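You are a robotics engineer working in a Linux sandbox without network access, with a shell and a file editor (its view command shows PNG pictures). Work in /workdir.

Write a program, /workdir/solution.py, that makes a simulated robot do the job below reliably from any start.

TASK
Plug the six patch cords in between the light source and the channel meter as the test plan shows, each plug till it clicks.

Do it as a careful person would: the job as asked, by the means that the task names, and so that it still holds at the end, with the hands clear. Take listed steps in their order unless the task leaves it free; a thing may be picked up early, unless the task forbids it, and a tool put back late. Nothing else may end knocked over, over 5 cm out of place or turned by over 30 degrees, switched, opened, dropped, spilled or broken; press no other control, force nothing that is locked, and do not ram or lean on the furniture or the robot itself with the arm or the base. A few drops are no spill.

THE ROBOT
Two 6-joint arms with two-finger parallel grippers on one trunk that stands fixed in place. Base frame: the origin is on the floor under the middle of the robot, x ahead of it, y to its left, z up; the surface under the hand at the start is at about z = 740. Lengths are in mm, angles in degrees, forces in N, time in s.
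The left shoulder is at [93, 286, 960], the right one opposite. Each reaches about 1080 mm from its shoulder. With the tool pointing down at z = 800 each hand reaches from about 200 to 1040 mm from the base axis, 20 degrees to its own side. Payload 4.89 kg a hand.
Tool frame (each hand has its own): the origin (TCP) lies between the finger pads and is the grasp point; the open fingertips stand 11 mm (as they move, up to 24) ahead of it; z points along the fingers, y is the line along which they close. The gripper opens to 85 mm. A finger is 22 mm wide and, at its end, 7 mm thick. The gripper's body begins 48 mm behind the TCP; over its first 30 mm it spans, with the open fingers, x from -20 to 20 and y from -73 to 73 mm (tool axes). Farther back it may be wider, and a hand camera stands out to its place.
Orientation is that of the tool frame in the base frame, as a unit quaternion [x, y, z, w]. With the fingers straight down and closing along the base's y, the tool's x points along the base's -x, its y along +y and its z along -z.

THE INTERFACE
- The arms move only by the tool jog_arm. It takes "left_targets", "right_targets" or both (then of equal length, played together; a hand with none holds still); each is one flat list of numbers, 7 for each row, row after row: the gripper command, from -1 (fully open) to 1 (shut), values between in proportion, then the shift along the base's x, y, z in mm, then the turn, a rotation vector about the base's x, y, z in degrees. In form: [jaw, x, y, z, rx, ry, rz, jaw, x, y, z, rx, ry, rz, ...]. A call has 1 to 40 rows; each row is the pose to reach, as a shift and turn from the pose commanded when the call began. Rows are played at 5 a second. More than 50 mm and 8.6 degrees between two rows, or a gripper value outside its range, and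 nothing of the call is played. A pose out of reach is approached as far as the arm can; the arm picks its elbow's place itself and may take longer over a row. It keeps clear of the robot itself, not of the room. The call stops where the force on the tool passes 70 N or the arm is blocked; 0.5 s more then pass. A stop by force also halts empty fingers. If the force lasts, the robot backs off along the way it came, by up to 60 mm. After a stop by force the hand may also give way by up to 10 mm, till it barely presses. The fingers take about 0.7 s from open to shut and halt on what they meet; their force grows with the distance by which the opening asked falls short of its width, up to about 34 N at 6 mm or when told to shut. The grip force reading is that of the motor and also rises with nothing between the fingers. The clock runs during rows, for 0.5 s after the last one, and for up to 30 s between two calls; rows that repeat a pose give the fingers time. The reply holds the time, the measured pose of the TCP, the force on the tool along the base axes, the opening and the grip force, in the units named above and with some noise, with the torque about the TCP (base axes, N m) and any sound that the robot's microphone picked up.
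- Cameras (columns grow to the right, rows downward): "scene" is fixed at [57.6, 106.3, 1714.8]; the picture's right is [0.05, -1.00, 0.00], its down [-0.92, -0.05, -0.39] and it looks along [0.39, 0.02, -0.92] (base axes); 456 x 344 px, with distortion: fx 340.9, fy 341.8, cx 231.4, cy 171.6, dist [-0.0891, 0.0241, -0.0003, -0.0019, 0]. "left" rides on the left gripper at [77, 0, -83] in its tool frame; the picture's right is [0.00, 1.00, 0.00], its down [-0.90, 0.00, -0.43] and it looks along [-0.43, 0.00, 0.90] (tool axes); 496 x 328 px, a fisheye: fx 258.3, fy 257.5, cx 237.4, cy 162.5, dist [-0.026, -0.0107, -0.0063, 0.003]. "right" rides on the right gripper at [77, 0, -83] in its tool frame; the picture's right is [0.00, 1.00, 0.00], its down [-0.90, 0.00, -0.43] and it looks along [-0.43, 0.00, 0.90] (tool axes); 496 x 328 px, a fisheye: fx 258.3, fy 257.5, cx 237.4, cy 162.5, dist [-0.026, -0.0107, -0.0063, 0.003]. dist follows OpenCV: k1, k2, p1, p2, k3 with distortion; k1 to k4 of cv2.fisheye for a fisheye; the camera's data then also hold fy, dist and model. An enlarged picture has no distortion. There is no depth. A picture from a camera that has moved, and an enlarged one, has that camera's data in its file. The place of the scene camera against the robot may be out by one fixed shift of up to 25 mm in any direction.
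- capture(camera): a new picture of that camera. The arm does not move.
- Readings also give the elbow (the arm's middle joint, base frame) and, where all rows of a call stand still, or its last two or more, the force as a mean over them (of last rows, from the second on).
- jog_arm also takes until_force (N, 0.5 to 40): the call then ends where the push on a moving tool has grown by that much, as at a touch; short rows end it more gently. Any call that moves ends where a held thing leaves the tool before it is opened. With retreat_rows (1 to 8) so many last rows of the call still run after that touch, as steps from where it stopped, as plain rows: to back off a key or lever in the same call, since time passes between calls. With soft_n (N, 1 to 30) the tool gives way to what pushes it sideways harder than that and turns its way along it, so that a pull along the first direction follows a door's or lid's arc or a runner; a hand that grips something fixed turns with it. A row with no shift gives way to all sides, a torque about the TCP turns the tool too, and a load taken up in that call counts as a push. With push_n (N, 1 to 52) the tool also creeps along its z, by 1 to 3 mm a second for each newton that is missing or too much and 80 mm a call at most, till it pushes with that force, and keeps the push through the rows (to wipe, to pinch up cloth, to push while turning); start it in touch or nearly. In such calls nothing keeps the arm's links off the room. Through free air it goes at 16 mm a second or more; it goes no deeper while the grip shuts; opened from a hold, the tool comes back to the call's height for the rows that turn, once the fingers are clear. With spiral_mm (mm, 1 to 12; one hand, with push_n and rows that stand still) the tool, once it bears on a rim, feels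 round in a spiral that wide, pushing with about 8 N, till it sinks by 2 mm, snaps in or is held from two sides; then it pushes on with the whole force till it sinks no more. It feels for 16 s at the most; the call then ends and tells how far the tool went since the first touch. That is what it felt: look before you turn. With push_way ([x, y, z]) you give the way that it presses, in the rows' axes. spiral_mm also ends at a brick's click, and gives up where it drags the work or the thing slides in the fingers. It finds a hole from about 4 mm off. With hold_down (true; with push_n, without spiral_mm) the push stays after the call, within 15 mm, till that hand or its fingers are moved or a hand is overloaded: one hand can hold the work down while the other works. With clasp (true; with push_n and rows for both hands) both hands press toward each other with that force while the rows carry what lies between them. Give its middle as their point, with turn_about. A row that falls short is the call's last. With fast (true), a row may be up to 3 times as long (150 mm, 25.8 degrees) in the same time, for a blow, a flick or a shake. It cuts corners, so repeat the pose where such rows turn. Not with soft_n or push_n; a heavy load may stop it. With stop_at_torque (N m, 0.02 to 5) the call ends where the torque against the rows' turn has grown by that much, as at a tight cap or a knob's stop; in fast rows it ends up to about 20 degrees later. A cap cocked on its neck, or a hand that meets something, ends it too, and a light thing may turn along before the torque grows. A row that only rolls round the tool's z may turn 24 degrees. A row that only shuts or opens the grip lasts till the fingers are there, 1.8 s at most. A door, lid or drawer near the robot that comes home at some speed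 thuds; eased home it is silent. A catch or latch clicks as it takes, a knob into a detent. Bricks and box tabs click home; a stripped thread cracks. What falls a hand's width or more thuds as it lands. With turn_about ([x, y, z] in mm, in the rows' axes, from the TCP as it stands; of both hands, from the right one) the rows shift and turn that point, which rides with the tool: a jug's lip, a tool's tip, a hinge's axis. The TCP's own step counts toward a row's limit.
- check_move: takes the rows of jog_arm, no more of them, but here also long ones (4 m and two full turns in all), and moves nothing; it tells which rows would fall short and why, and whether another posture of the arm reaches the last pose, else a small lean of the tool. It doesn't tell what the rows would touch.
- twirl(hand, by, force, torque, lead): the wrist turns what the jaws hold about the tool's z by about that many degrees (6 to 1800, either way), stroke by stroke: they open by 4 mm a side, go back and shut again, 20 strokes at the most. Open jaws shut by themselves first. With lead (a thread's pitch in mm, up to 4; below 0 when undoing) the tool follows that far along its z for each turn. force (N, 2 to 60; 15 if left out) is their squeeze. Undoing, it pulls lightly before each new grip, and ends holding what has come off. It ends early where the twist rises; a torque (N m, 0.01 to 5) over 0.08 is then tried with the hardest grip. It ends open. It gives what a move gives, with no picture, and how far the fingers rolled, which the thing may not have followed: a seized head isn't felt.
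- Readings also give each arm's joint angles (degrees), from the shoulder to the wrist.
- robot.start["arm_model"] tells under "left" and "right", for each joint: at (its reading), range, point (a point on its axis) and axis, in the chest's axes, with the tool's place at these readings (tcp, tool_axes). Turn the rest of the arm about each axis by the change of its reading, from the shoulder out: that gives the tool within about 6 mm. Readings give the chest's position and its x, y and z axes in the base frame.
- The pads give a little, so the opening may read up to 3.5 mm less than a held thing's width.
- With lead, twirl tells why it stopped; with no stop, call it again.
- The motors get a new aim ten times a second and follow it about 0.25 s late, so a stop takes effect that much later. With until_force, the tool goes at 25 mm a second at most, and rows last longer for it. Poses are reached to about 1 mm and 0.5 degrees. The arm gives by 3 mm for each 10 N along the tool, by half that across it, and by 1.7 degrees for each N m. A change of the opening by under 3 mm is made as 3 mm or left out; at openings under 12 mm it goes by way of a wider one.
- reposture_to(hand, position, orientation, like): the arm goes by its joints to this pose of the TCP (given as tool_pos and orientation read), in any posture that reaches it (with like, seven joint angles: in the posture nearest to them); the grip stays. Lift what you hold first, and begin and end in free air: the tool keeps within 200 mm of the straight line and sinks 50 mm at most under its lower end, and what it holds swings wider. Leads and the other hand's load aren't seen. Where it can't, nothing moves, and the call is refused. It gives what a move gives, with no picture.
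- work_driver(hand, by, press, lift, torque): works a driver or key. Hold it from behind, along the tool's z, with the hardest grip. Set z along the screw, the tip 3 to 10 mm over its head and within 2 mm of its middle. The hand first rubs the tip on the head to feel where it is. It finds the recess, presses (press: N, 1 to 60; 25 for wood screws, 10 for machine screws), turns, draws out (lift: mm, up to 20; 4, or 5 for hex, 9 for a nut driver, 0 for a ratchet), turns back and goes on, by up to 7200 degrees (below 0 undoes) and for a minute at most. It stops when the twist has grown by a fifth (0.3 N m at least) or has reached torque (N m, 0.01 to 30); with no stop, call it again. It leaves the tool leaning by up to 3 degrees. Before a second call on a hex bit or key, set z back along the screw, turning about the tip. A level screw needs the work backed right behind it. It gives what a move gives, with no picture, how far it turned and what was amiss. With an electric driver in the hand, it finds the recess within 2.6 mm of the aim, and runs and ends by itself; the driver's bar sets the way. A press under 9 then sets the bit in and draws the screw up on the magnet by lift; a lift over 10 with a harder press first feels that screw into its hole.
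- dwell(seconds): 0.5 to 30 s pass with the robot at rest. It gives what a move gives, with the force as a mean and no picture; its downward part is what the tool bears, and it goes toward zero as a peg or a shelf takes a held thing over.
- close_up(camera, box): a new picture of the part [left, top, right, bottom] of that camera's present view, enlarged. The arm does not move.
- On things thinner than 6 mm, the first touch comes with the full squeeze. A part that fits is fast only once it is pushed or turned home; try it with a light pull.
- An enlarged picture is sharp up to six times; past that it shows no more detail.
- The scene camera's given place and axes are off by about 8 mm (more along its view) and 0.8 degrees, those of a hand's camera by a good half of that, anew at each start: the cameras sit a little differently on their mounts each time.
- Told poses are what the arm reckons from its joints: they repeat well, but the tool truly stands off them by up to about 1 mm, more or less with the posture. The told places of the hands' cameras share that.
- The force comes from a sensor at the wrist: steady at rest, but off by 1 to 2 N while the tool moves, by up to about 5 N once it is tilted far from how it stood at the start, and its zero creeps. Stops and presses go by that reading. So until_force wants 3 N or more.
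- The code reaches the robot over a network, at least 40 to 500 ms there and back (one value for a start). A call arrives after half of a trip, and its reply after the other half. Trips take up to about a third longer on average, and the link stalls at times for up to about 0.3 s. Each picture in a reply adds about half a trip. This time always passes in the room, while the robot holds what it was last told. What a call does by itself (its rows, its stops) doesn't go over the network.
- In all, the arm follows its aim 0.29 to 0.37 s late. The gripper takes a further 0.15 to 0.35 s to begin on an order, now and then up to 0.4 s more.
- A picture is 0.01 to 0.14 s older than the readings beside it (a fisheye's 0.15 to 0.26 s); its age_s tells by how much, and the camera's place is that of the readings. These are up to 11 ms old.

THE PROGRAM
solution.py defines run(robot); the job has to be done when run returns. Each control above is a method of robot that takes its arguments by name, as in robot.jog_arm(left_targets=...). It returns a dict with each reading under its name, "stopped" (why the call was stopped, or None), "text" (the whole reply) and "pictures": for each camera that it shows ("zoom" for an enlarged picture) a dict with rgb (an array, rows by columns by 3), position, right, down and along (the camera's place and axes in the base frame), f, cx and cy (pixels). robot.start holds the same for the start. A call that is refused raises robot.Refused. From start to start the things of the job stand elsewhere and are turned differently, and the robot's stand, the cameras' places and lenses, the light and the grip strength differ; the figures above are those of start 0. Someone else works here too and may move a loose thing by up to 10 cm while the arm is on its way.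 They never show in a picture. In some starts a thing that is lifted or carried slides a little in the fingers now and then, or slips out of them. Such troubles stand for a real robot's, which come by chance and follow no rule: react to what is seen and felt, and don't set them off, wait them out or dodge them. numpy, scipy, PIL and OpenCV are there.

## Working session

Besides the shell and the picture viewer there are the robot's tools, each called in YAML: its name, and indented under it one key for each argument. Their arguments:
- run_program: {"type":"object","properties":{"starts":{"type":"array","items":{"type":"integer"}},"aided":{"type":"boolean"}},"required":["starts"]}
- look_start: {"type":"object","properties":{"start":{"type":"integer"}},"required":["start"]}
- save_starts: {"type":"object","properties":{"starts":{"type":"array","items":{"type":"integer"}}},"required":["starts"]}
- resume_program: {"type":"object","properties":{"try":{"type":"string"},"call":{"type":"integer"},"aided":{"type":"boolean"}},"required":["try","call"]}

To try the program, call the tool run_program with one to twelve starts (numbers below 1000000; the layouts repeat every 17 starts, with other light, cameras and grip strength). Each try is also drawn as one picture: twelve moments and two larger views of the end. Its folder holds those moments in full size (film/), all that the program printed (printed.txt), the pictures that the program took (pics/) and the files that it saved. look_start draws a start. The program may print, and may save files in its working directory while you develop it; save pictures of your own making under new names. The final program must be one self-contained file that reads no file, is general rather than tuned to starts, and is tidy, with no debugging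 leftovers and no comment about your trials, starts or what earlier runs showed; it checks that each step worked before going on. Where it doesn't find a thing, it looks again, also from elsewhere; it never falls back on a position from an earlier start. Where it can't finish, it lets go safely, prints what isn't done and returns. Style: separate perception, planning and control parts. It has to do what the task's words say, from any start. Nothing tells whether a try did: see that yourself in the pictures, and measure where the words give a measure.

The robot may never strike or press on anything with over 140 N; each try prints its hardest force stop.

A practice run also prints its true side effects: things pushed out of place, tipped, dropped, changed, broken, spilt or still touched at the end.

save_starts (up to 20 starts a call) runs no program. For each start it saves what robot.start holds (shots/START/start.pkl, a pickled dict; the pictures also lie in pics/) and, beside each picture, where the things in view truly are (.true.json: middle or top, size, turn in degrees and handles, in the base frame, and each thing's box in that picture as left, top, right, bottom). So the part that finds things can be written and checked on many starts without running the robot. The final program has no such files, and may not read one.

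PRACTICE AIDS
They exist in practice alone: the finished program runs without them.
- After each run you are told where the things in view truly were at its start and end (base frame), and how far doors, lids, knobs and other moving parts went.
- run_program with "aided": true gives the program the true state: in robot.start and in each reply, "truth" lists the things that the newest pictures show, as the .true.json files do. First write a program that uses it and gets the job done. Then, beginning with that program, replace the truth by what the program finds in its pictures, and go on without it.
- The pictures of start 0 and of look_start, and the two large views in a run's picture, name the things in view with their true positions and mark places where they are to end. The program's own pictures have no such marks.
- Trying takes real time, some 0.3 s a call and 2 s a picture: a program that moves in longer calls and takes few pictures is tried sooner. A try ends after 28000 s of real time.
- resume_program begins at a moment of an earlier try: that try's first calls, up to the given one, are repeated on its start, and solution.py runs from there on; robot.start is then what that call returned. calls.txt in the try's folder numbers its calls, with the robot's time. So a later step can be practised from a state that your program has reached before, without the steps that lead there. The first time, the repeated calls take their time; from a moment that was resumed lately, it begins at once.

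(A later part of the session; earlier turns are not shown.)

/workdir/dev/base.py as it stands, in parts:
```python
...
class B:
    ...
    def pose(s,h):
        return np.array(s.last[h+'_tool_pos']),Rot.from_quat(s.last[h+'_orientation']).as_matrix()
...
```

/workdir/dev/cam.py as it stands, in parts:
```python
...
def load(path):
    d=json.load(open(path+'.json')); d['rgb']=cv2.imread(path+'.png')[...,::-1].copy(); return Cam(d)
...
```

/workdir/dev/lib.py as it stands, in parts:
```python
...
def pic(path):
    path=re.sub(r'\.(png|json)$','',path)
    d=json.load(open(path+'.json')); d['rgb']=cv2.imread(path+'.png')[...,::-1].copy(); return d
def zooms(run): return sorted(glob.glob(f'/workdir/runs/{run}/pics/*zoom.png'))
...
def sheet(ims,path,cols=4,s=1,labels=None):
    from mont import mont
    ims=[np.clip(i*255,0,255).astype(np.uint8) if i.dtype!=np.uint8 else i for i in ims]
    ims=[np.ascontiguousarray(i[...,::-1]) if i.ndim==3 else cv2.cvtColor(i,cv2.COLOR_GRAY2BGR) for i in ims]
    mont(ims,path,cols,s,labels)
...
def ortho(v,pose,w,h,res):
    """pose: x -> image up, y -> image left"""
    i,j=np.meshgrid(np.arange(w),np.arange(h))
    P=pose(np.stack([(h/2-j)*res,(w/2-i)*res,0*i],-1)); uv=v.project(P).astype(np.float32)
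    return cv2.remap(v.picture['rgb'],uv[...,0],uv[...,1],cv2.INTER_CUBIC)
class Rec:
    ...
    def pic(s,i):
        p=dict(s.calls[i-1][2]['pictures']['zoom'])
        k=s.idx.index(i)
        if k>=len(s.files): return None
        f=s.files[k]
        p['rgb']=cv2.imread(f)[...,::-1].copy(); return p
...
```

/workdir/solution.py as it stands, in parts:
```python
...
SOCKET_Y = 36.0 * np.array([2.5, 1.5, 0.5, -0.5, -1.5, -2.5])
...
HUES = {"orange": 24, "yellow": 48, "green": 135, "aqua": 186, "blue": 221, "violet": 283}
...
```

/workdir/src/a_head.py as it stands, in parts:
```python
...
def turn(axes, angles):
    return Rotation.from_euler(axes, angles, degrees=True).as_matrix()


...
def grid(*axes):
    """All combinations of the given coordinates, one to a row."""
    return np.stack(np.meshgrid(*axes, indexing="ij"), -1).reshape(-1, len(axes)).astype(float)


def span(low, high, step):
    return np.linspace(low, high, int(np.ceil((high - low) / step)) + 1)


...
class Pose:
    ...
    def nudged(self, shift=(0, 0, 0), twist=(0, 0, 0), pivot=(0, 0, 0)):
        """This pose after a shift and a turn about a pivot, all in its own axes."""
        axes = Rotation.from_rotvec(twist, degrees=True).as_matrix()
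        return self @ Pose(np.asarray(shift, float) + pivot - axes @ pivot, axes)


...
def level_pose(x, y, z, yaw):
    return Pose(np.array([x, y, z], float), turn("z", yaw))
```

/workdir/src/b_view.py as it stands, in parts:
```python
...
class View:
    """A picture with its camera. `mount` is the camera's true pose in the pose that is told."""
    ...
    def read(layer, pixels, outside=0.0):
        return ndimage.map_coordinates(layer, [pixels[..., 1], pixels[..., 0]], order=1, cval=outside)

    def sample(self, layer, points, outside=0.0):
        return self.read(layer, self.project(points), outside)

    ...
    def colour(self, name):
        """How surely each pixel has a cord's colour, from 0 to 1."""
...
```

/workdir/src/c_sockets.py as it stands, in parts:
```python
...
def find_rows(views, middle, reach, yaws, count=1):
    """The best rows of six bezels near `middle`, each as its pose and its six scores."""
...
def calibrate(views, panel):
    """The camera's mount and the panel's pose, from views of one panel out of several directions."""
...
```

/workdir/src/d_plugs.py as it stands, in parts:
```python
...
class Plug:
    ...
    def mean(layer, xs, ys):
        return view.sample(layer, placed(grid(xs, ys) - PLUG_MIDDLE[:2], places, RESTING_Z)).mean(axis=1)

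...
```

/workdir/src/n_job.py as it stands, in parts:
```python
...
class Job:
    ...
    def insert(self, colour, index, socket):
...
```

```bash
cd /workdir && cat > dev/t7.py <<'E'
import sys; sys.path.insert(0,'/workdir/dev')
def dbg(*a): pass
exec(open('/workdir/dev/lib.py').read())
ims=[];lab=[]
for s in (18,20,22,26,27,28,29,30):
    z=zooms(f'006_start{s}')
    for i in (2,):
        p=pic(z[i]); ims.append(p['rgb']); lab.append(f'{s}:{i}'); print(s,p['rgb'].shape,p['position'],p['along'],p['f'])
sheet(ims,'/workdir/v/a.png',2,1,lab)
E
python3 dev/t7.py; cat dev/e4.py; cat shots/0/pics/000_scene.true.json | head -c 2500
```

```text
18 (496, 496, 3) [409.0, 39.6, 1117.8] [0.8925, 0.0032, -0.451] 425.9
20 (496, 496, 3) [408.7, 39.3, 1118.6] [0.8908, 0.0027, -0.4544] 425.9
22 (496, 496, 3) [409.3, 39.3, 1119.0] [0.8903, 0.008, -0.4552] 425.9
26 (496, 496, 3) [413.2, 39.8, 1116.3] [0.8913, 0.001, -0.4535] 425.9
27 (496, 496, 3) [409.0, 40.3, 1119.5] [0.8896, 0.0027, -0.4568] 425.9
28 (496, 496, 3) [408.7, 39.1, 1118.9] [0.8898, 0.003, -0.4564] 425.9
29 (496, 496, 3) [409.4, 40.7, 1118.8] [0.8888, -0.0025, -0.4582] 425.9
30 (496, 496, 3) [409.1, 40.1, 1119.6] [0.8892, -0.0002, -0.4576] 425.9
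CAMP=np.array([77,0,-83.]); 
def look(target,az,dep,dist,off=0):
    R=ori(az,90-dep-25.5+off)
    d=np.array([np.cos(np.radians(az))*np.cos(np.radians(dep)),np.sin(np.radians(az))*np.cos(np.radians(dep)),-np.sin(np.radians(dep))])
    return np.array(target)-d*dist-R@CAMP,R
def run(robot):
    b=B(robot)
    b.move('left',[500,480,1080],ori(0,0),hold=0)
    b.move('right',*look([570,40,785],0,48,380),hold=2)
    b.cap('right'); b.zoom('right',[90,60,250,220]); b.zoom('right',[230,60,390,220])
    b.move('right',*look([720,40,900],0,35,380,8),hold=2)
    b.cap('right'); b.zoom('right',[120,20,360,240])
    for y in (120,-60,-240):
        b.move('right',*look([450,y,740],0,85,300),hold=2)
        b.cap('right'); b.zoom('right',[120,30,360,270])
    r=robot.check_move(right_targets=[-1,0,600,-150,0,0,0,-1,200,700,-150,0,0,0]); print(r)
    r=robot.check_move(right_targets=[-1,0,100,0,0,0,0]); print(r)
    r=robot.check_move(right_targets=[-1,0,0,0,0,0,170,-1,0,0,0,0,0,-170]); print(r)
    b.move('right',[480,-450,1080],ori(0,0),hold=0)
    b.move('left',*look([570,120,785],0,48,380),hold=2)
    b.cap('left'); b.zoom('left',[90,60,250,220]); b.zoom('left',[230,60,390,220])
    b.move('left',*look([720,60,900],0,35,380,8),hold=2)
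    b.cap('left'); b.zoom('left',[120,20,360,240])
    for y in (120,300):
        b.move('left',*look([450,y,740],0,85,300),hold=2)
        b.cap('left'); b.zoom('left',[120,30,360,270])
    pickle.dump([],open('log.pkl','wb'))
{"time_s": 0.0, "things": [{"name": "orange patch cord", "centre": [318.0, 304.0, 742.0], "corners": [[223.0, 294.0, 741.0], [427.0, 275.0, 745.0], [430.0, 323.0, 745.0], [224.0, 328.0, 741.0]], "top_z": 745.0, "box": [157, 184, 185, 255]}, {"name": "orange plug", "centre": [455.0, 322.0, 745.0], "size": [14.0, 11.0, 54.0], "yaw": -93.0, "tilt": 90, "foot_top_z": [740.0, 751.0], "box": [168, 166, 174, 184]}, {"name": "orange plug", "centre": [452.0, 274.0, 745.0], "size": [14.0, 11.0, 54.0], "yaw": -93.0, "tilt": 90, "foot_top_z": [740.0, 751.0], "box": [183, 168, 189, 185]}, {"name": "blue patch cord", "centre": [347.0, 202.0, 742.0], "corners": [[250.0, 194.0, 741.0], [456.0, 173.0, 745.0], [459.0, 221.0, 745.0], [254.0, 225.0, 741.0]], "top_z": 745.0, "box": [194, 176, 219, 246]}, {"name": "blue plug", "centre": [484.0, 220.0, 745.0], "size": [14.0, 11.0, 54.0], "yaw": -93.0, "tilt": 90, "foot_top_z": [740.0, 751.0], "box": [201, 160, 207, 176]}, {"name": "blue plug", "centre": [481.0, 172.0, 745.0], "size": [14.0, 11.0, 54.0], "yaw": -93.0, "tilt": 90, "foot_top_z": [740.0, 751.0], "box": [218, 160, 223, 177]}, {"name": "teal patch cord", "centre": [306.0, 76.0, 742.0], "corners": [[210.0, 73.0, 741.0], [215.0, 43.0, 741.0], [419.0, 77.0, 745.0], [409.0, 124.0, 745.0]], "top_z": 745.0, "box": [234, 190, 263, 263]}, {"name": "teal plug", "centre": [433.0, 129.0, 745.0], "size": [14.0, 11.0, 54.0], "yaw": -77.0, "tilt": 90, "foot_top_z": [740.0, 751.0], "box": [230, 176, 236, 192]}, {"name": "teal plug", "centre": [444.0, 82.0, 745.0], "size":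 [14.0, 11.0, 54.0], "yaw": -77.0, "tilt": 90, "foot_top_z": [740.0, 751.0], "box": [245, 173, 251, 190]}, {"name": "green patch cord", "centre": [315.0, -65.0, 742.0], "corners": [[227.0, -100.0, 741.0], [244.0, -129.0, 741.0], [424.0, -32.0, 745.0], [398.0, 12.0, 745.0]], "top_z": 745.0, "box": [272, 190, 323, 258]}, {"name": "green plug", "centre": [421.0, 22.0, 745.0], "size": [14.0, 11.0, 54.0], "yaw": -67.0, "tilt": 90, "foot_top_z": [740.0, 751.0], "box": [263, 181, 273, 197]}, {"name": "green plug", "centre": [446.0, -20.0, 745.0], "size": [14.0, 11.0, 54.0], "yaw": -62.0, "tilt": 90, "foot_top_z": [740.0, 751.0], "box": [277, 174, 287, 190]}, {"name": "purple patch cord", "centre": [329.0, -77.0, 743.0], "corners": [[236.0, -84.0, 744.0], [436.0, -115.0, 745.0], [443.0, -65.0, 745.0], [238.0, -48.0, 743.0]], "top_z": 745.0, "box": [291, 184, 314, 256]}, {"name": "purple plug", "centre": [467.0, -68.0, 745.0
```

View /workdir/v/a.png

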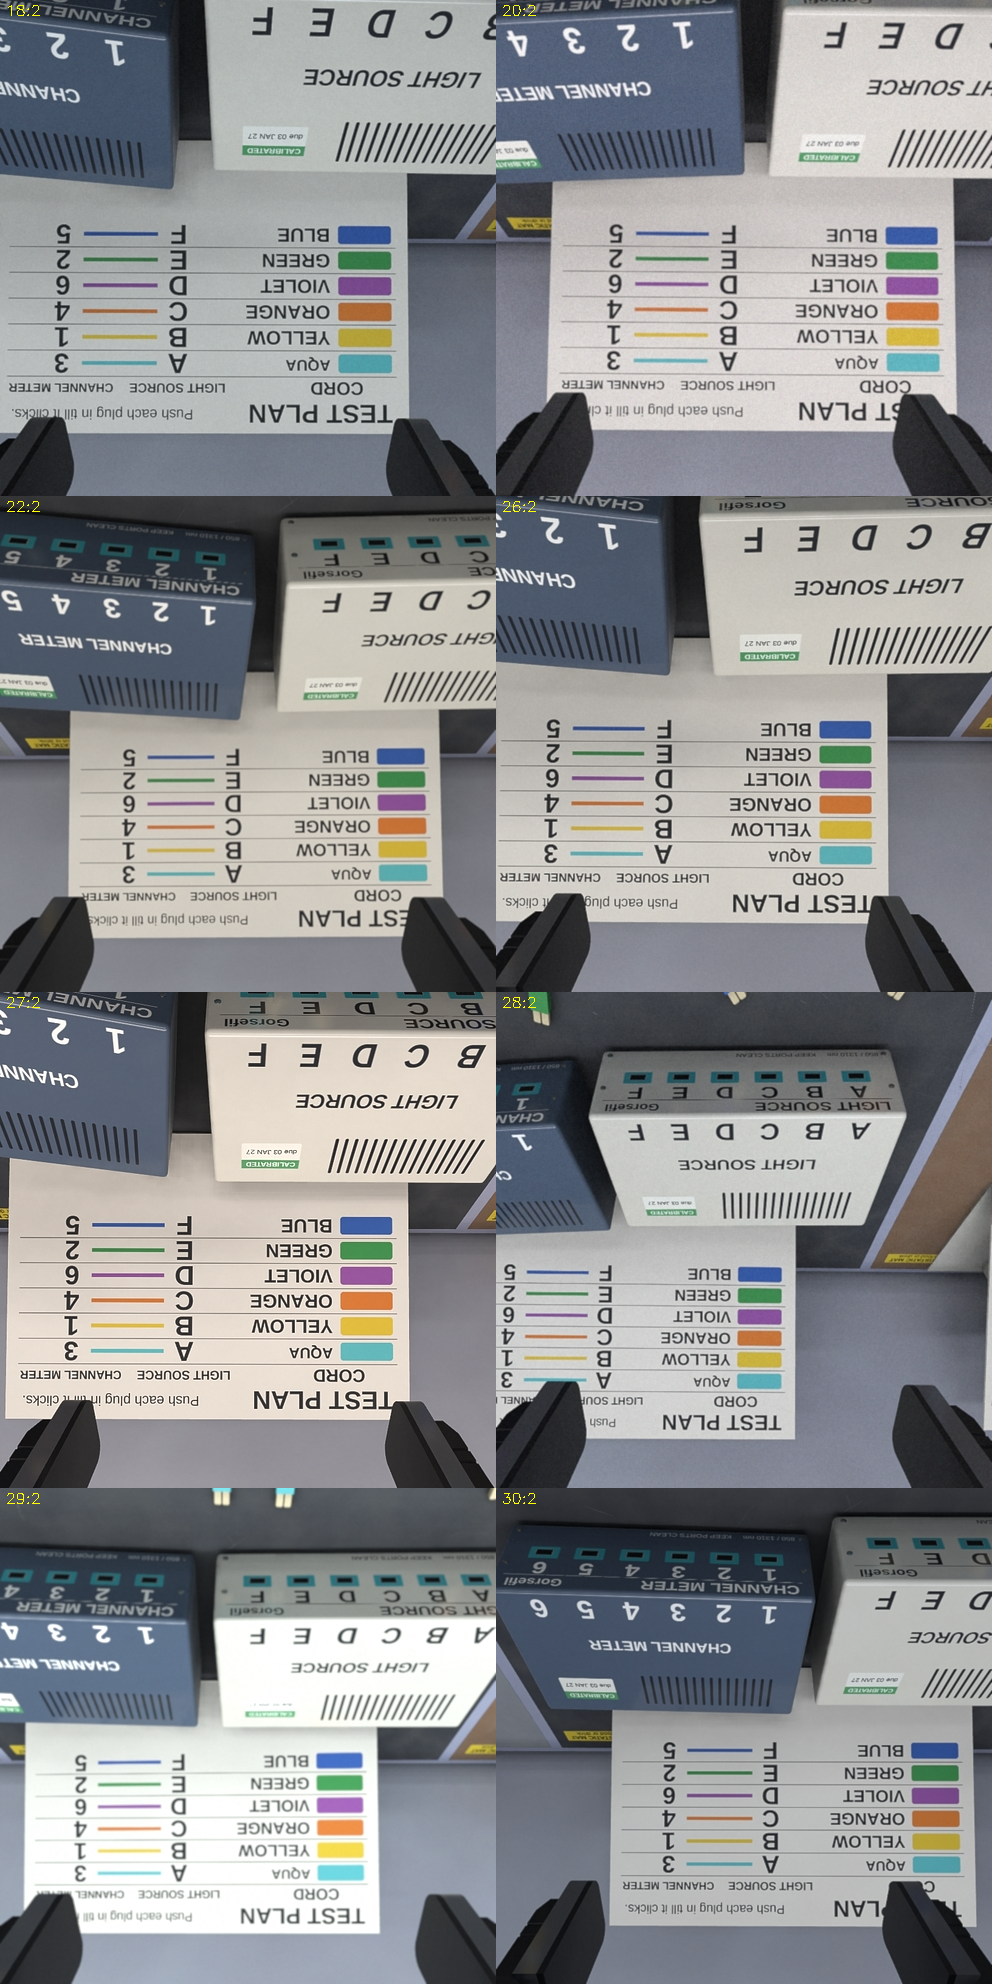

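```bash
cd /workdir && cat > dev/t7.py <<'E'
import sys; sys.path.insert(0,'/workdir/dev')
def dbg(*a): pass
exec(open('/workdir/dev/lib.py').read())
ims=[]
for run in ('010_start0','010_start18','010_start22'):
    r=Rec(run)
    for ids in ((7,9,11,13,15,17),(21,23,25,27,29,31)):
        views=[View(r.pic(i)) for i in ids]
        l=[x for x in r.log if ' cal ' in x][0 if ids[0]==7 else 1]
        v=[float(a) for a in re.findall(r'-?\d+\.\d+',l)]
        panel=level_pose(v[3],v[4],785,v[6])
        t=time.time(); res=calibrate(views,panel); print(run,res[0].p,res[1].p,res[1].yaw,time.time()-t)
        mount,panel=res
        view=View(r.pic(ids[-1]),mount)
        face=panel@Pose(np.zeros(3),np.array([[0,0,-1],[0,1,0],[1,0,0]],float))
        ims.append(ortho(view,face,1000,240,0.25))
sheet(ims,'/workdir/v/a.png',1,1)
E
python3 dev/t7.py; python3 - <<'E'
import json
for s in range(17):
    t=json.load(open(f'/workdir/shots/{s}/pics/000_scene.true.json'))
    print(s,[(x['name'],x.get('centre'),x.get('size'),x.get('yaw'),x.get('tilt')) for x in t['things'] if 'plug' not in x['name'] and 'cord' not in x['name']][:4])
E
```

```text
010_start0 [ 1.51 -0.19 -3.5 ] [542.72 187.78 785.  ] 0.38512781026234066 0.4534881114959717
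010_start0 [-0.69 -5.04  4.42] [533.92 -76.93 785.  ] -1.749026429188442 0.3759920597076416
010_start18 [-1.99 -0.89  5.41] [545.46 146.87 785.  ] -0.5506146871695856 0.3690173625946045
010_start18 [ 3.1  -2.95  4.95] [ 553.22 -125.6   785.  ] -6.807078204461691 0.3454604148864746
010_start22 [ 0.26 -2.02 -4.14] [601.53 195.49 785.  ] 0.9153918651432643 0.3315470218658447
010_start22 [-2.62  1.54  3.27] [605.65 -73.79 785.  ] -5.0711727955352215 0.34128594398498535
0 []
1 []
2 []
3 []
4 []
5 []
6 []
7 []
8 []
9 []
10 []
11 []
12 []
13 []
14 []
15 []
16 []
```

View /workdir/v/a.png

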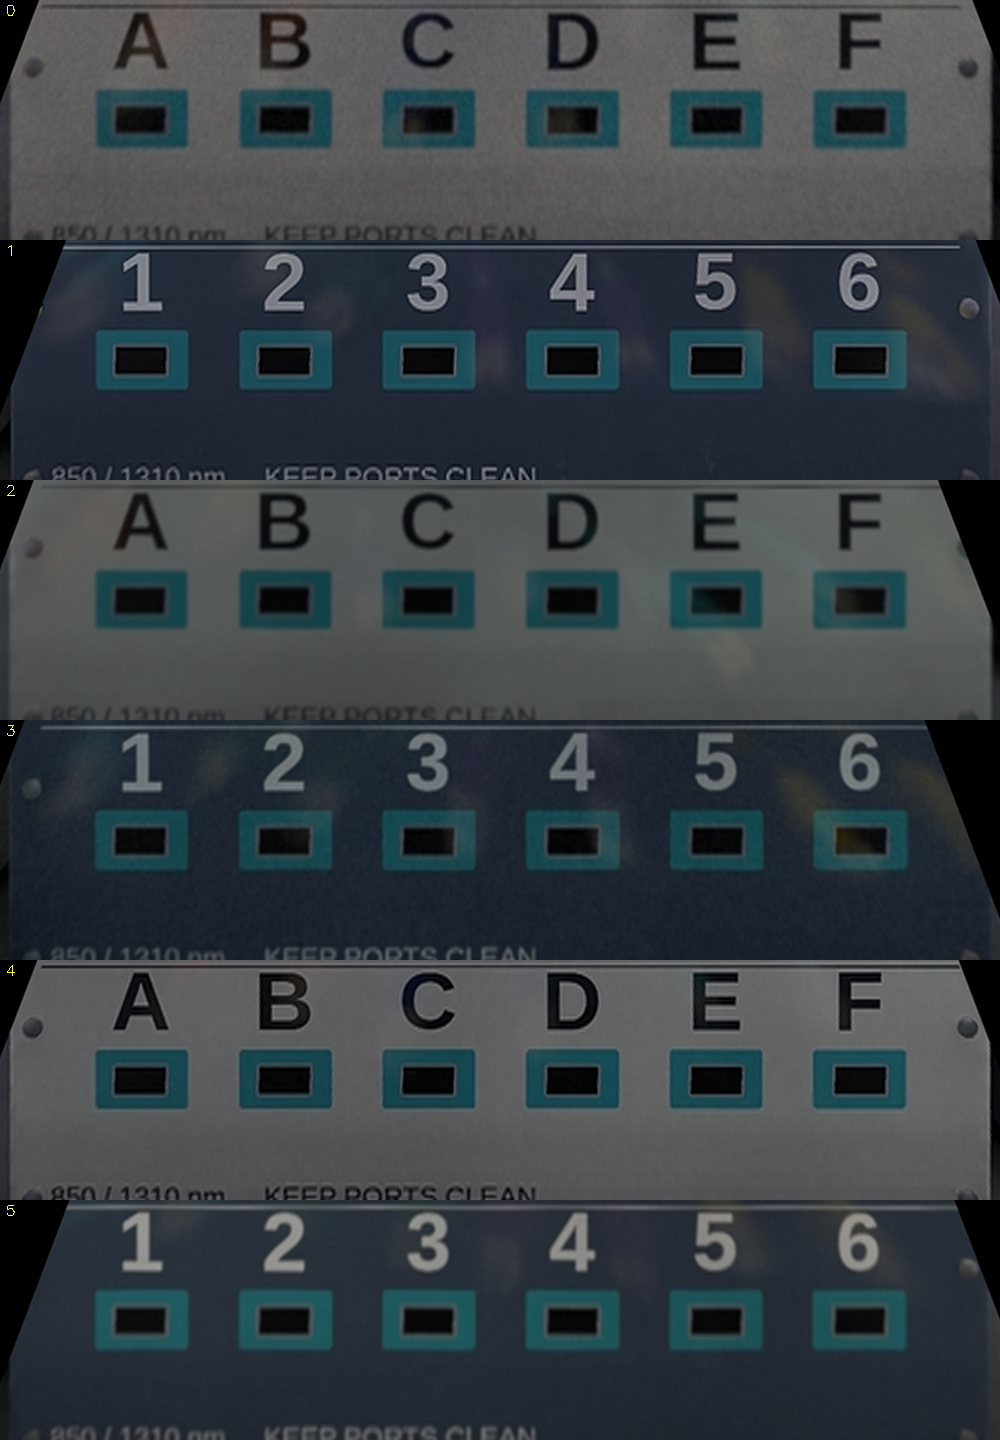

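```bash
cd /workdir && cat > dev/t8.py <<'E'
import sys; sys.path.insert(0,'/workdir/dev')
def dbg(*a): pass
exec(open('/workdir/dev/lib.py').read())
def sw(v):
    out={}
    for c in HUES:
        m=(v.colour(c)>0.5).astype(np.uint8); m=cv2.morphologyEx(m,cv2.MORPH_OPEN,np.ones((7,7),np.uint8))
        n,l,st,ce=cv2.connectedComponentsWithStats(m)
        c_=[i for i in range(1,n) if st[i,4]>300 and st[i,4]<2000 and st[i,4]/(st[i,2]*st[i,3])>0.7 and ce[i][1]>200]
        if c_: out[c]=ce[max(c_,key=lambda i:st[i,4])]
    return out
ims=[]
for s in (18,20,22,26,27,28,29,30):
    z=zooms(f'006_start{s}')
    a=View(pic(z[2]))
    rows=find_rows([View(pic(z[0])),View(pic(z[1]))],np.array([590,40,785.]),(130,290),span(-12,12,1.5),2)
    mid=np.mean([r[0].p for r in rows],axis=0)
    S=sw(a); 
    def ray(v,px): 
        d=v.pose.R@np.append((px-v.centre)/v.focal,1); return d/np.linalg.norm(d)
    # lean from equal spacing
    order=['blue','green','violet','orange','yellow','aqua']
    best=[]
    for lean in range(0,35,5):
        n=np.array([np.cos(np.radians(lean)),0,-np.sin(np.radians(lean))]); p0=np.array([mid[0]+220,0,860])
        P=np.array([a.pose.p+ray(a,S[c])*((p0-a.pose.p)@n)/(ray(a,S[c])@n) for c in order if c in S])
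        d=np.linalg.norm(np.diff(P,axis=0),axis=1)
        best.append((lean,round(d.mean(),1),round(np.polyfit(range(len(d)),d,1)[0],2),round(P[-1,1]-P[0,1],1)))
    print(s,mid,len(S),best)
    face=Pose(np.array([mid[0]+220,mid[1],880]),turn('y',10)@np.array([[0,0,-1],[0,1,0],[1,0,0]],float))
    ims.append(ortho(a,face,600,360,0.8))
sheet(ims,'/workdir/v/a.png',2,1)
E
python3 dev/t8.py
```

```text
18 [553.    6.5 785. ] 6 [(0, np.float64(29.7), np.float64(-1.62), np.float64(-18.3)), (5, np.float64(28.5), np.float64(-1.18), np.float64(-14.3)), (10, np.float64(27.7), np.float64(-0.81), np.float64(-10.6)), (15, np.float64(27.1), np.float64(-0.48), np.float64(-7.0)), (20, np.float64(26.7), np.float64(-0.18), np.float64(-3.5)), (25, np.float64(26.6), np.float64(0.1), np.float64(-0.1)), (30, np.float64(26.8), np.float64(0.38), np.float64(3.3))]
20 [553.75  50.75 785.  ] 6 [(0, np.float64(29.7), np.float64(-1.68), np.float64(-25.7)), (5, np.float64(28.5), np.float64(-1.23), np.float64(-20.0)), (10, np.float64(27.5), np.float64(-0.85), np.float64(-14.7)), (15, np.float64(26.9), np.float64(-0.53), np.float64(-9.7)), (20, np.float64(26.5), np.float64(-0.23), np.float64(-4.9)), (25, np.float64(26.3), np.float64(0.05), np.float64(-0.1)), (30, np.float64(26.4), np.float64(0.32), np.float64(4.7))]
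22 [604.75  65.   785.  ] 6 [(0, np.float64(29.6), np.float64(-1.49), np.float64(-23.6)), (5, np.float64(28.5), np.float64(-1.1), np.float64(-18.4)), (10, np.float64(27.6), np.float64(-0.77), np.float64(-13.5)), (15, np.float64(27.1), np.float64(-0.48), np.float64(-8.8)), (20, np.float64(26.8), np.float64(-0.21), np.float64(-4.3)), (25, np.float64(26.7), np.float64(0.05), np.float64(0.2)), (30, np.float64(26.9), np.float64(0.3), np.float64(4.7))]
26 [544.75   4.25 785.  ] 6 [(0, np.float64(28.2), np.float64(-1.56), np.float64(-16.2)), (5, np.float64(27.1), np.float64(-1.14), np.float64(-12.9)), (10, np.float64(26.3), np.float64(-0.78), np.float64(-9.7)), (15, np.float64(25.8), np.float64(-0.47), np.float64(-6.8)), (20, np.float64(25.4), np.float64(-0.19), np.float64(-3.9)), (25, np.float64(25.3), np.float64(0.07), np.float64(-1.1)), (30, np.float64(25.4), np.float64(0.34), np.float64(1.7))]
27 [554.5    7.25 785.  ] 6 [(0, np.float64(29.6), np.float64(-1.66), np.float64(-19.1)), (5, np.float64(28.3), np.float64(-1.22), np.float64(-15.0)), (10, np.float64(27.4), np.float64(-0.85), np.float64(-11.2)), (15, np.float64(26.8), np.float64(-0.53), np.float64(-7.6)), (20, np.float64(26.3), np.float64(-0.24), np.float64(-4.2)), (25, np.float64(26.2), np.float64(0.04), np.float64(-0.8)), (30, np.float64(26.2), np.float64(0.3), np.float64(2.6))]
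28 [637.75 -76.   785.  ] 6 [(0, np.float64(27.7), np.float64(-1.22), np.float64(-4.7)), (5, np.float64(26.9), np.float64(-0.91), np.float64(-4.0)), (10, np.float64(26.3), np.float64(-0.63), np.float64(-3.3)), (15, np.float64(26.0), np.float64(-0.38), np.float64(-2.7)), (20, np.float64(25.8), np.float64(-0.15), np.float64(-2.1)), (25, np.float64(25.9), np.float64(0.08), np.float64(-1.5)), (30, np.float64(26.1), np.float64(0.31), np.float64(-0.9))]
29 [640.75   8.75 785.  ] 6 [(0, np.float64(29.9), np.float64(-1.55), np.float64(-14.8)), (5, np.float64(28.8), np.float64(-1.18), np.float64(-11.7)), (10, np.float64(28.0), np.float64(-0.86), np.float64(-8.7)), (15, np.float64(27.5), np.float64(-0.58), np.float64(-5.9)), (20, np.float64(27.3), np.float64(-0.32), np.float64(-3.2)), (25, np.float64(27.2), np.float64(-0.07), np.float64(-0.5)), (30, np.float64(27.4), np.float64(0.18), np.float64(2.2))]
30 [604.75 107.   785.  ] 6 [(0, np.float64(29.3), np.float64(-1.43), np.float64(-28.5)), (5, np.float64(28.1), np.float64(-1.05), np.float64(-22.3)), (10, np.float64(27.2), np.float64(-0.73), np.float64(-16.5)), (15, np.float64(26.6), np.float64(-0.44), np.float64(-11.0)), (20, np.float64(26.3), np.float64(-0.18), np.float64(-5.6)), (25, np.float64(26.2), np.float64(0.07), np.float64(-0.3)), (30, np.float64(26.4), np.float64(0.32), np.float64(5.1))]
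```

View /workdir/v/a.png

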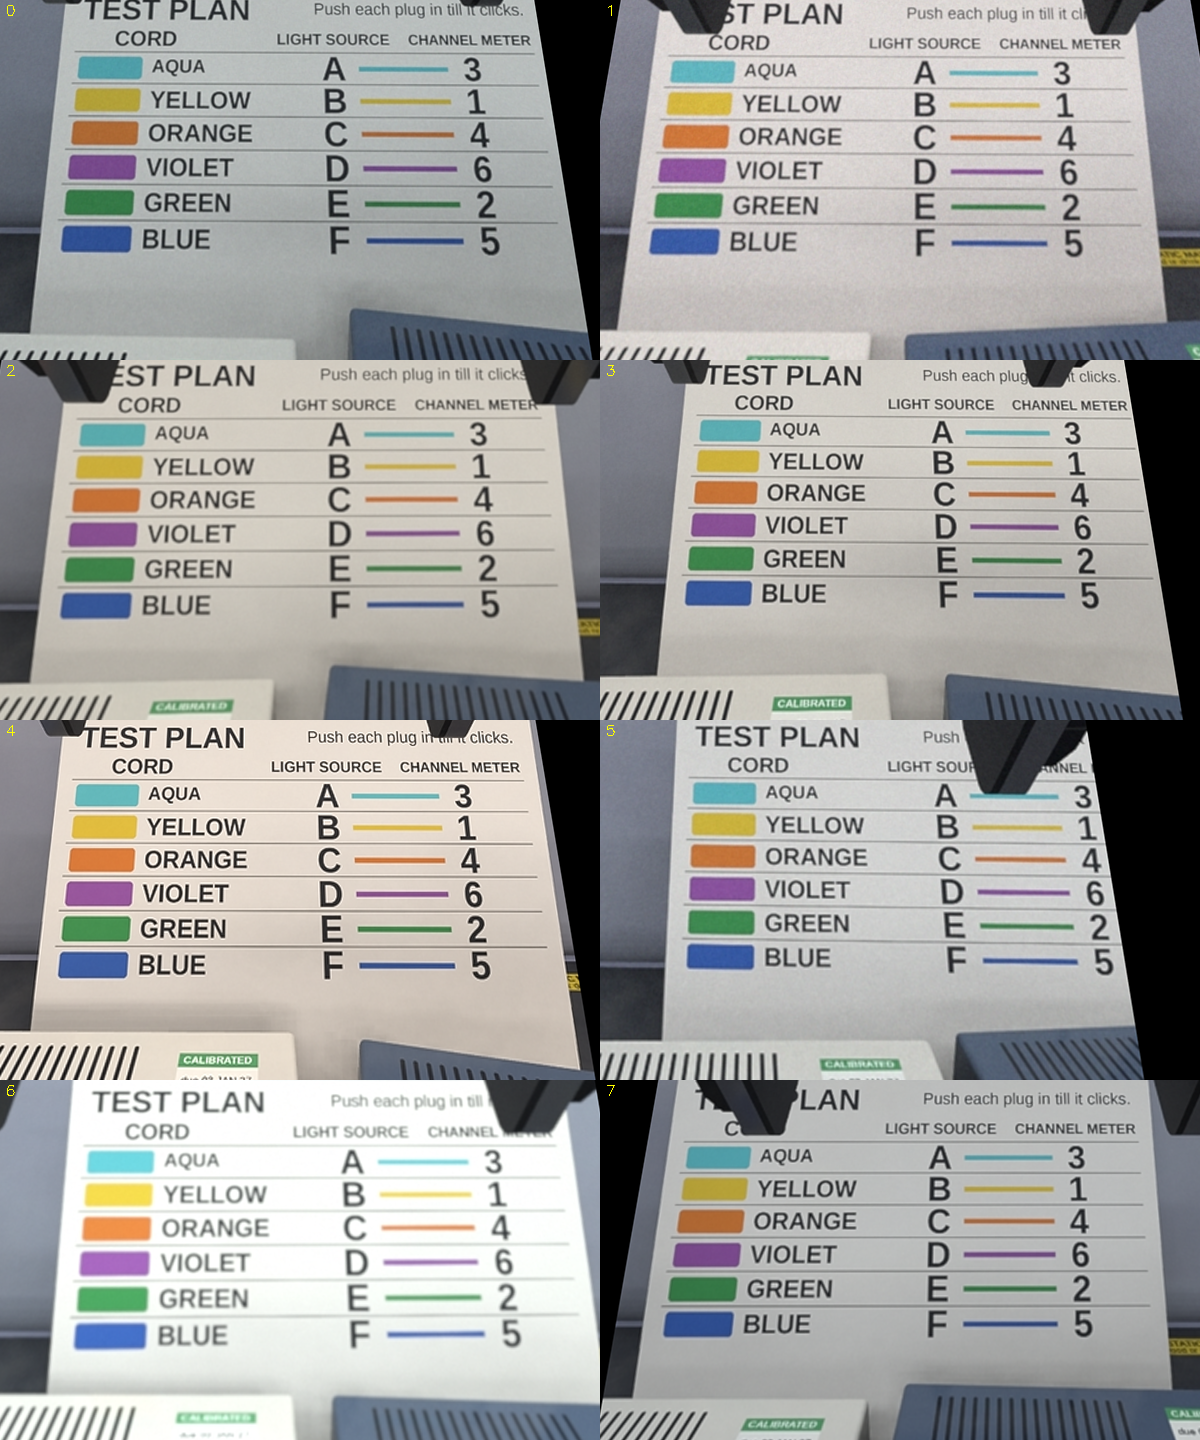

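```bash
cd /workdir && cat > src/e_card.py <<'E'
# ----------------------------------------------------------------------------------------------
# Perception: the test plan
# ----------------------------------------------------------------------------------------------
CARD_PLACE, CARD_LEAN, ROW_PITCH = np.array([220.0, 0.0, 75.0]), 25.0, 26.5
LABEL_PLACE, LABEL_HEIGHT = np.array([0.0, 0.0, 19.7]), 14.0
# In row pitches: a swatch's size, how far right of it the two socket names stand, and their height.
SWATCH_SIZE, NAME_COLUMNS, NAME_HEIGHT = (1.9, 0.65), (7.05, 11.3), 0.76


def flatten(view, layer, plane, half, step):
    """What a layer shows on an upright plane (x into it, y to the left), as a picture seen from the front."""
    ys, zs = (-step * np.arange(-round(h / step), round(h / step) + 1) for h in half)
    return view.sample(layer, plane(grid([0], ys, zs)), np.nan).reshape(len(ys), len(zs)).T.astype(np.float32)


def read_labels(view, panel):
    """Pictures of the names over the six sockets, ink bright, 20 pixels to a name's height."""
    labels = [np.nan_to_num(flatten(view, view.grey, panel.nudged(LABEL_PLACE + [0, y, 0]), (9.0, 7.7), LABEL_HEIGHT / 20))
              for y in SOCKET_Y]
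    ground = np.median([label[:, [0, -1]] for label in labels])
    return [label * np.sign(np.mean(labels) - ground) for label in labels]


def find_swatches(view, card):
    """The middle (y, z in the card's plane) of each colour's swatch, and the rows' pitch; None if they form no column."""
    half, size = np.array([330.0, 170.0]), np.rint(np.multiply(SWATCH_SIZE, ROW_PITCH)).astype(int)
    middles = []
    for colour in HUES:
        layer = np.nan_to_num(flatten(view, view.colour(colour), card, half, 1.0))
        filled = cv2.blur(layer, size) - cv2.blur(layer, size + 12)
        middles.append(half - np.unravel_index(np.argmax(filled), filled.shape)[::-1])
    middles = np.array(middles)
    steps = np.diff(np.sort(middles[:, 1]))
    if np.ptp(middles[:, 0]) > 25 or np.abs(steps / ROW_PITCH - 1).max() > 0.3:
        return None
    return dict(zip(HUES, middles)), steps.mean()


def read_plan(view, middle, labels):
    """The colour that the card gives for each socket, or None if it is not surely read."""
    card = Pose(middle + CARD_PLACE, turn("y", CARD_LEAN))
    found = find_swatches(view, card)
    if found is None:
        return None
    swatches, pitch = found
    columns = []
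    for column in NAME_COLUMNS:
        names = [flatten(view, -view.grey, card.nudged([0, y - column * pitch, z]), (1.1 * pitch, 0.8 * pitch),
                         NAME_HEIGHT * pitch / 20) for y, z in swatches.values()]
        readings = [match_names(names, own) for own in labels]
        index = int(np.argmax([fit for fit, _, _ in readings]))
        fit, margin, places = readings[index]
        dbg("card", column, index, fit, margin, places, [r[0] for r in readings])  #DBG
        if fit < 0.7 or margin < 0.06:
            return None
        columns.append({(index, int(place)): colour for colour, place in zip(swatches, places)})
    plan = columns[0] | columns[1]
    return plan if len(plan) == 2 * len(HUES) else None


def match_names(names, labels):
    """Pair the names on the card with labels: the worst pair's fit, the least loss by a swap, and the pairing."""
    fits = np.array([[cv2.matchTemplate(np.nan_to_num(name), label, cv2.TM_CCOEFF_NORMED).max() for label in labels]
                     for name in names])
    places = linear_sum_assignment(fits, maximize=True)[1]
    paired = fits[:, places]
    own = np.diag(paired)
    swaps = (own[:, None] + own - paired - paired.T)[~np.eye(len(own), dtype=bool)]
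    return own.min(), swaps.min(), places


E
cat > dev/t8.py <<'E'
import sys; sys.path.insert(0,'/workdir/dev')
def dbg(*a): print('   ',*a)
exec(open('/workdir/dev/lib.py').read())
L=[]
for run in ('010_start0','010_start18','010_start22'):
    r=Rec(run); labs=[]
    for ids in ((7,9,11,13,15,17),(21,23,25,27,29,31)):
        views=[View(r.pic(i)) for i in ids]
        l=[x for x in r.log if ' cal ' in x][0 if ids[0]==7 else 1]
        v=[float(a) for a in re.findall(r'-?\d+\.\d+',l)]
        mount,panel=calibrate(views,level_pose(v[3],v[4],785,v[6]))
        labs.append(read_labels(View(r.pic(ids[-1]),mount),panel))
    L.append(labs)
ims=[]
for k,s in enumerate((18,20,22,26,27,28,29,30)):
    z=zooms(f'006_start{s}')
    rows=find_rows([View(pic(z[0])),View(pic(z[1]))],np.array([590,40,785.]),(130,290),span(-12,12,1.5),2)
    mid=np.mean([r[0].p for r in rows],axis=0)
    for j in (2,8):
        a=View(pic(z[j])); t=time.time()
        print(s,j); p=read_plan(a,mid,L[k%3]); print(p and ''.join(p[q][0] for q in sorted(p)),round(time.time()-t,2))
        card=Pose(mid+CARD_PLACE,turn('y',25)); f=find_swatches(a,card)
        if f and j==2:
            print(f[1],f[0]['aqua'],f[0]['blue'])
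            ims.append(np.hstack([np.nan_to_num(flatten(a,a.grey,card.nudged([0,y-c*f[1],zz]),(1.1*f[1],.8*f[1]),NAME_HEIGHT*f[1]/20)) for c in NAME_COLUMNS for y,zz in f[0].values()]))
lab=np.hstack([cv2.copyMakeBorder((l-l.min())/np.ptp(l),10,10,16,16,0) for q in L[0] for l in q]); ims.append(lab)
sheet(ims,'/workdir/v/a.png',1,1.6)
E
python3 dev/t8.py
```

```text
18 2
    card 7.05 0 0.9415824 0.2486726 [2 1 4 0 5 3] [np.float32(0.9415824), np.float32(0.5116314)]
    card 11.3 1 0.952745 0.20734656 [3 0 1 2 4 5] [np.float32(0.36967057), np.float32(0.952745)]
ayovgbygaobv 0.12
26.6 [161. 107.] [162. -26.]
18 8
    card 7.05 0 0.9462188 0.29291672 [2 1 4 0 5 3] [np.float32(0.9462188), np.float32(0.5219903)]
    card 11.3 1 0.9387888 0.20242101 [3 0 1 2 4 5] [np.float32(0.45925683), np.float32(0.9387888)]
ayovgbygaobv 0.12
20 2
    card 7.05 0 0.9570465 0.33395982 [2 1 4 0 5 3] [np.float32(0.9570465), np.float32(0.463575)]
    card 11.3 1 0.9403948 0.16012734 [3 0 1 2 4 5] [np.float32(0.48445493), np.float32(0.9403948)]
ayovgbygaobv 0.11
26.4 [170. 104.] [170. -28.]
20 8
    card 7.05 0 0.95807976 0.3080287 [2 1 4 0 5 3] [np.float32(0.95807976), np.float32(0.49083057)]
    card 11.3 1 0.95452666 0.20117277 [3 0 1 2 4 5] [np.float32(0.475383), np.float32(0.95452666)]
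ayovgbygaobv 0.21
22 2
    card 7.05 0 0.94303584 0.29087496 [2 1 4 0 5 3] [np.float32(0.94303584), np.float32(0.5672701)]
    card 11.3 1 0.9422769 0.19634056 [3 0 1 2 4 5] [np.float32(0.39643285), np.float32(0.9422769)]
ayovgbygaobv 0.12
26.6 [161. 102.] [161. -31.]
22 8
    card 7.05 0 0.95324457 0.29626232 [2 1 4 0 5 3] [np.float32(0.95324457), np.float32(0.5428718)]
    card 11.3 1 0.9493409 0.1972683 [3 0 1 2 4 5] [np.float32(0.4515945), np.float32(0.9493409)]
ayovgbygaobv 0.11
26 2
    card 7.05 0 0.94169915 0.31967956 [2 1 4 0 5 3] [np.float32(0.94169915), np.float32(0.5123052)]
    card 11.3 1 0.9316446 0.19145197 [3 0 1 2 4 5] [np.float32(0.45671767), np.float32(0.9316446)]
ayovgbygaobv 0.11
25.4 [143. 105.] [144. -22.]
26 8
    card 7.05 0 0.95014817 0.27662283 [2 1 4 0 5 3] [np.float32(0.95014817), np.float32(0.51055086)]
    card 11.3 1 0.94242406 0.20236802 [3 0 1 2 4 5] [np.float32(0.4544079), np.float32(0.94242406)]
ayovgbygaobv 0.11
27 2
    card 7.05 0 0.96458274 0.32135475 [2 1 4 0 5 3] [np.float32(0.96458274), np.float32(0.4817239)]
    card 11.3 1 0.9490755 0.1842773 [3 0 1 2 4 5] [np.float32(0.505695), np.float32(0.9490755)]
ayovgbygaobv 0.11
26.2 [163. 101.] [164. -30.]
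27 8
    card 7.05 0 0.9490636 0.29485363 [2 1 4 0 5 3] [np.float32(0.9490636), np.float32(0.4978822)]
    card 11.3 1 0.9458748 0.19508666 [3 0 1 2 4 5] [np.float32(0.51194173), np.float32(0.9458748)]
ayovgbygaobv 0.11
28 2
    card 7.05 0 0.92834324 0.2618212 [2 1 4 0 5 3] [np.float32(0.92834324), np.float32(0.56072044)]
    card 11.3 1 0.9140441 0.17166007 [3 0 1 2 4 5] [np.float32(0.39973906), np.float32(0.9140441)]
ayovgbygaobv 0.11
25.8 [142. 104.] [143. -25.]
28 8
    card 7.05 0 0.9308724 0.2820121 [2 1 4 0 5 3] [np.float32(0.9308724), np.float32(0.54266685)]
    card 11.3 1 0.35427636 0.0003168583 [1 4 3 0 2 5] [np.float32(0.24176012), np.float32(0.35427636)]
None 0.1
29 2
    card 7.05 0 0.9375635 0.29984176 [2 1 4 0 5 3] [np.float32(0.9375635), np.float32(0.51976484)]
    card 11.3 1 0.90631205 0.14676684 [3 0 1 2 4 5] [np.float32(0.44251573), np.float32(0.90631205)]
ayovgbygaobv 0.1
27.2 [150.  97.] [150. -39.]
29 8
    card 7.05 0 0.95571935 0.3419088 [2 1 4 0 5 3] [np.float32(0.95571935), np.float32(0.50056785)]
    card 11.3 1 0.9393539 0.17981648 [3 0 1 2 4 5] [np.float32(0.44702512), np.float32(0.9393539)]
ayovgbygaobv 0.1
30 2
    card 7.05 0 0.96657926 0.3168413 [2 1 4 0 5 3] [np.float32(0.96657926), np.float32(0.4902507)]
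    card 11.3 1 0.93667555 0.19526583 [3 0 1 2 4 5] [np.float32(0.5162008), np.float32(0.93667555)]
ayovgbygaobv 0.11
26.2 [159. 100.] [159. -31.]
30 8
    card 7.05 0 0.9632023 0.2628351 [2 1 4 0 5 3] [np.float32(0.9632023), np.float32(0.47518152)]
    card 11.3 1 0.94889045 0.20135546 [3 0 1 2 4 5] [np.float32(0.48776072), np.float32(0.94889045)]
ayovgbygaobv 0.11
```

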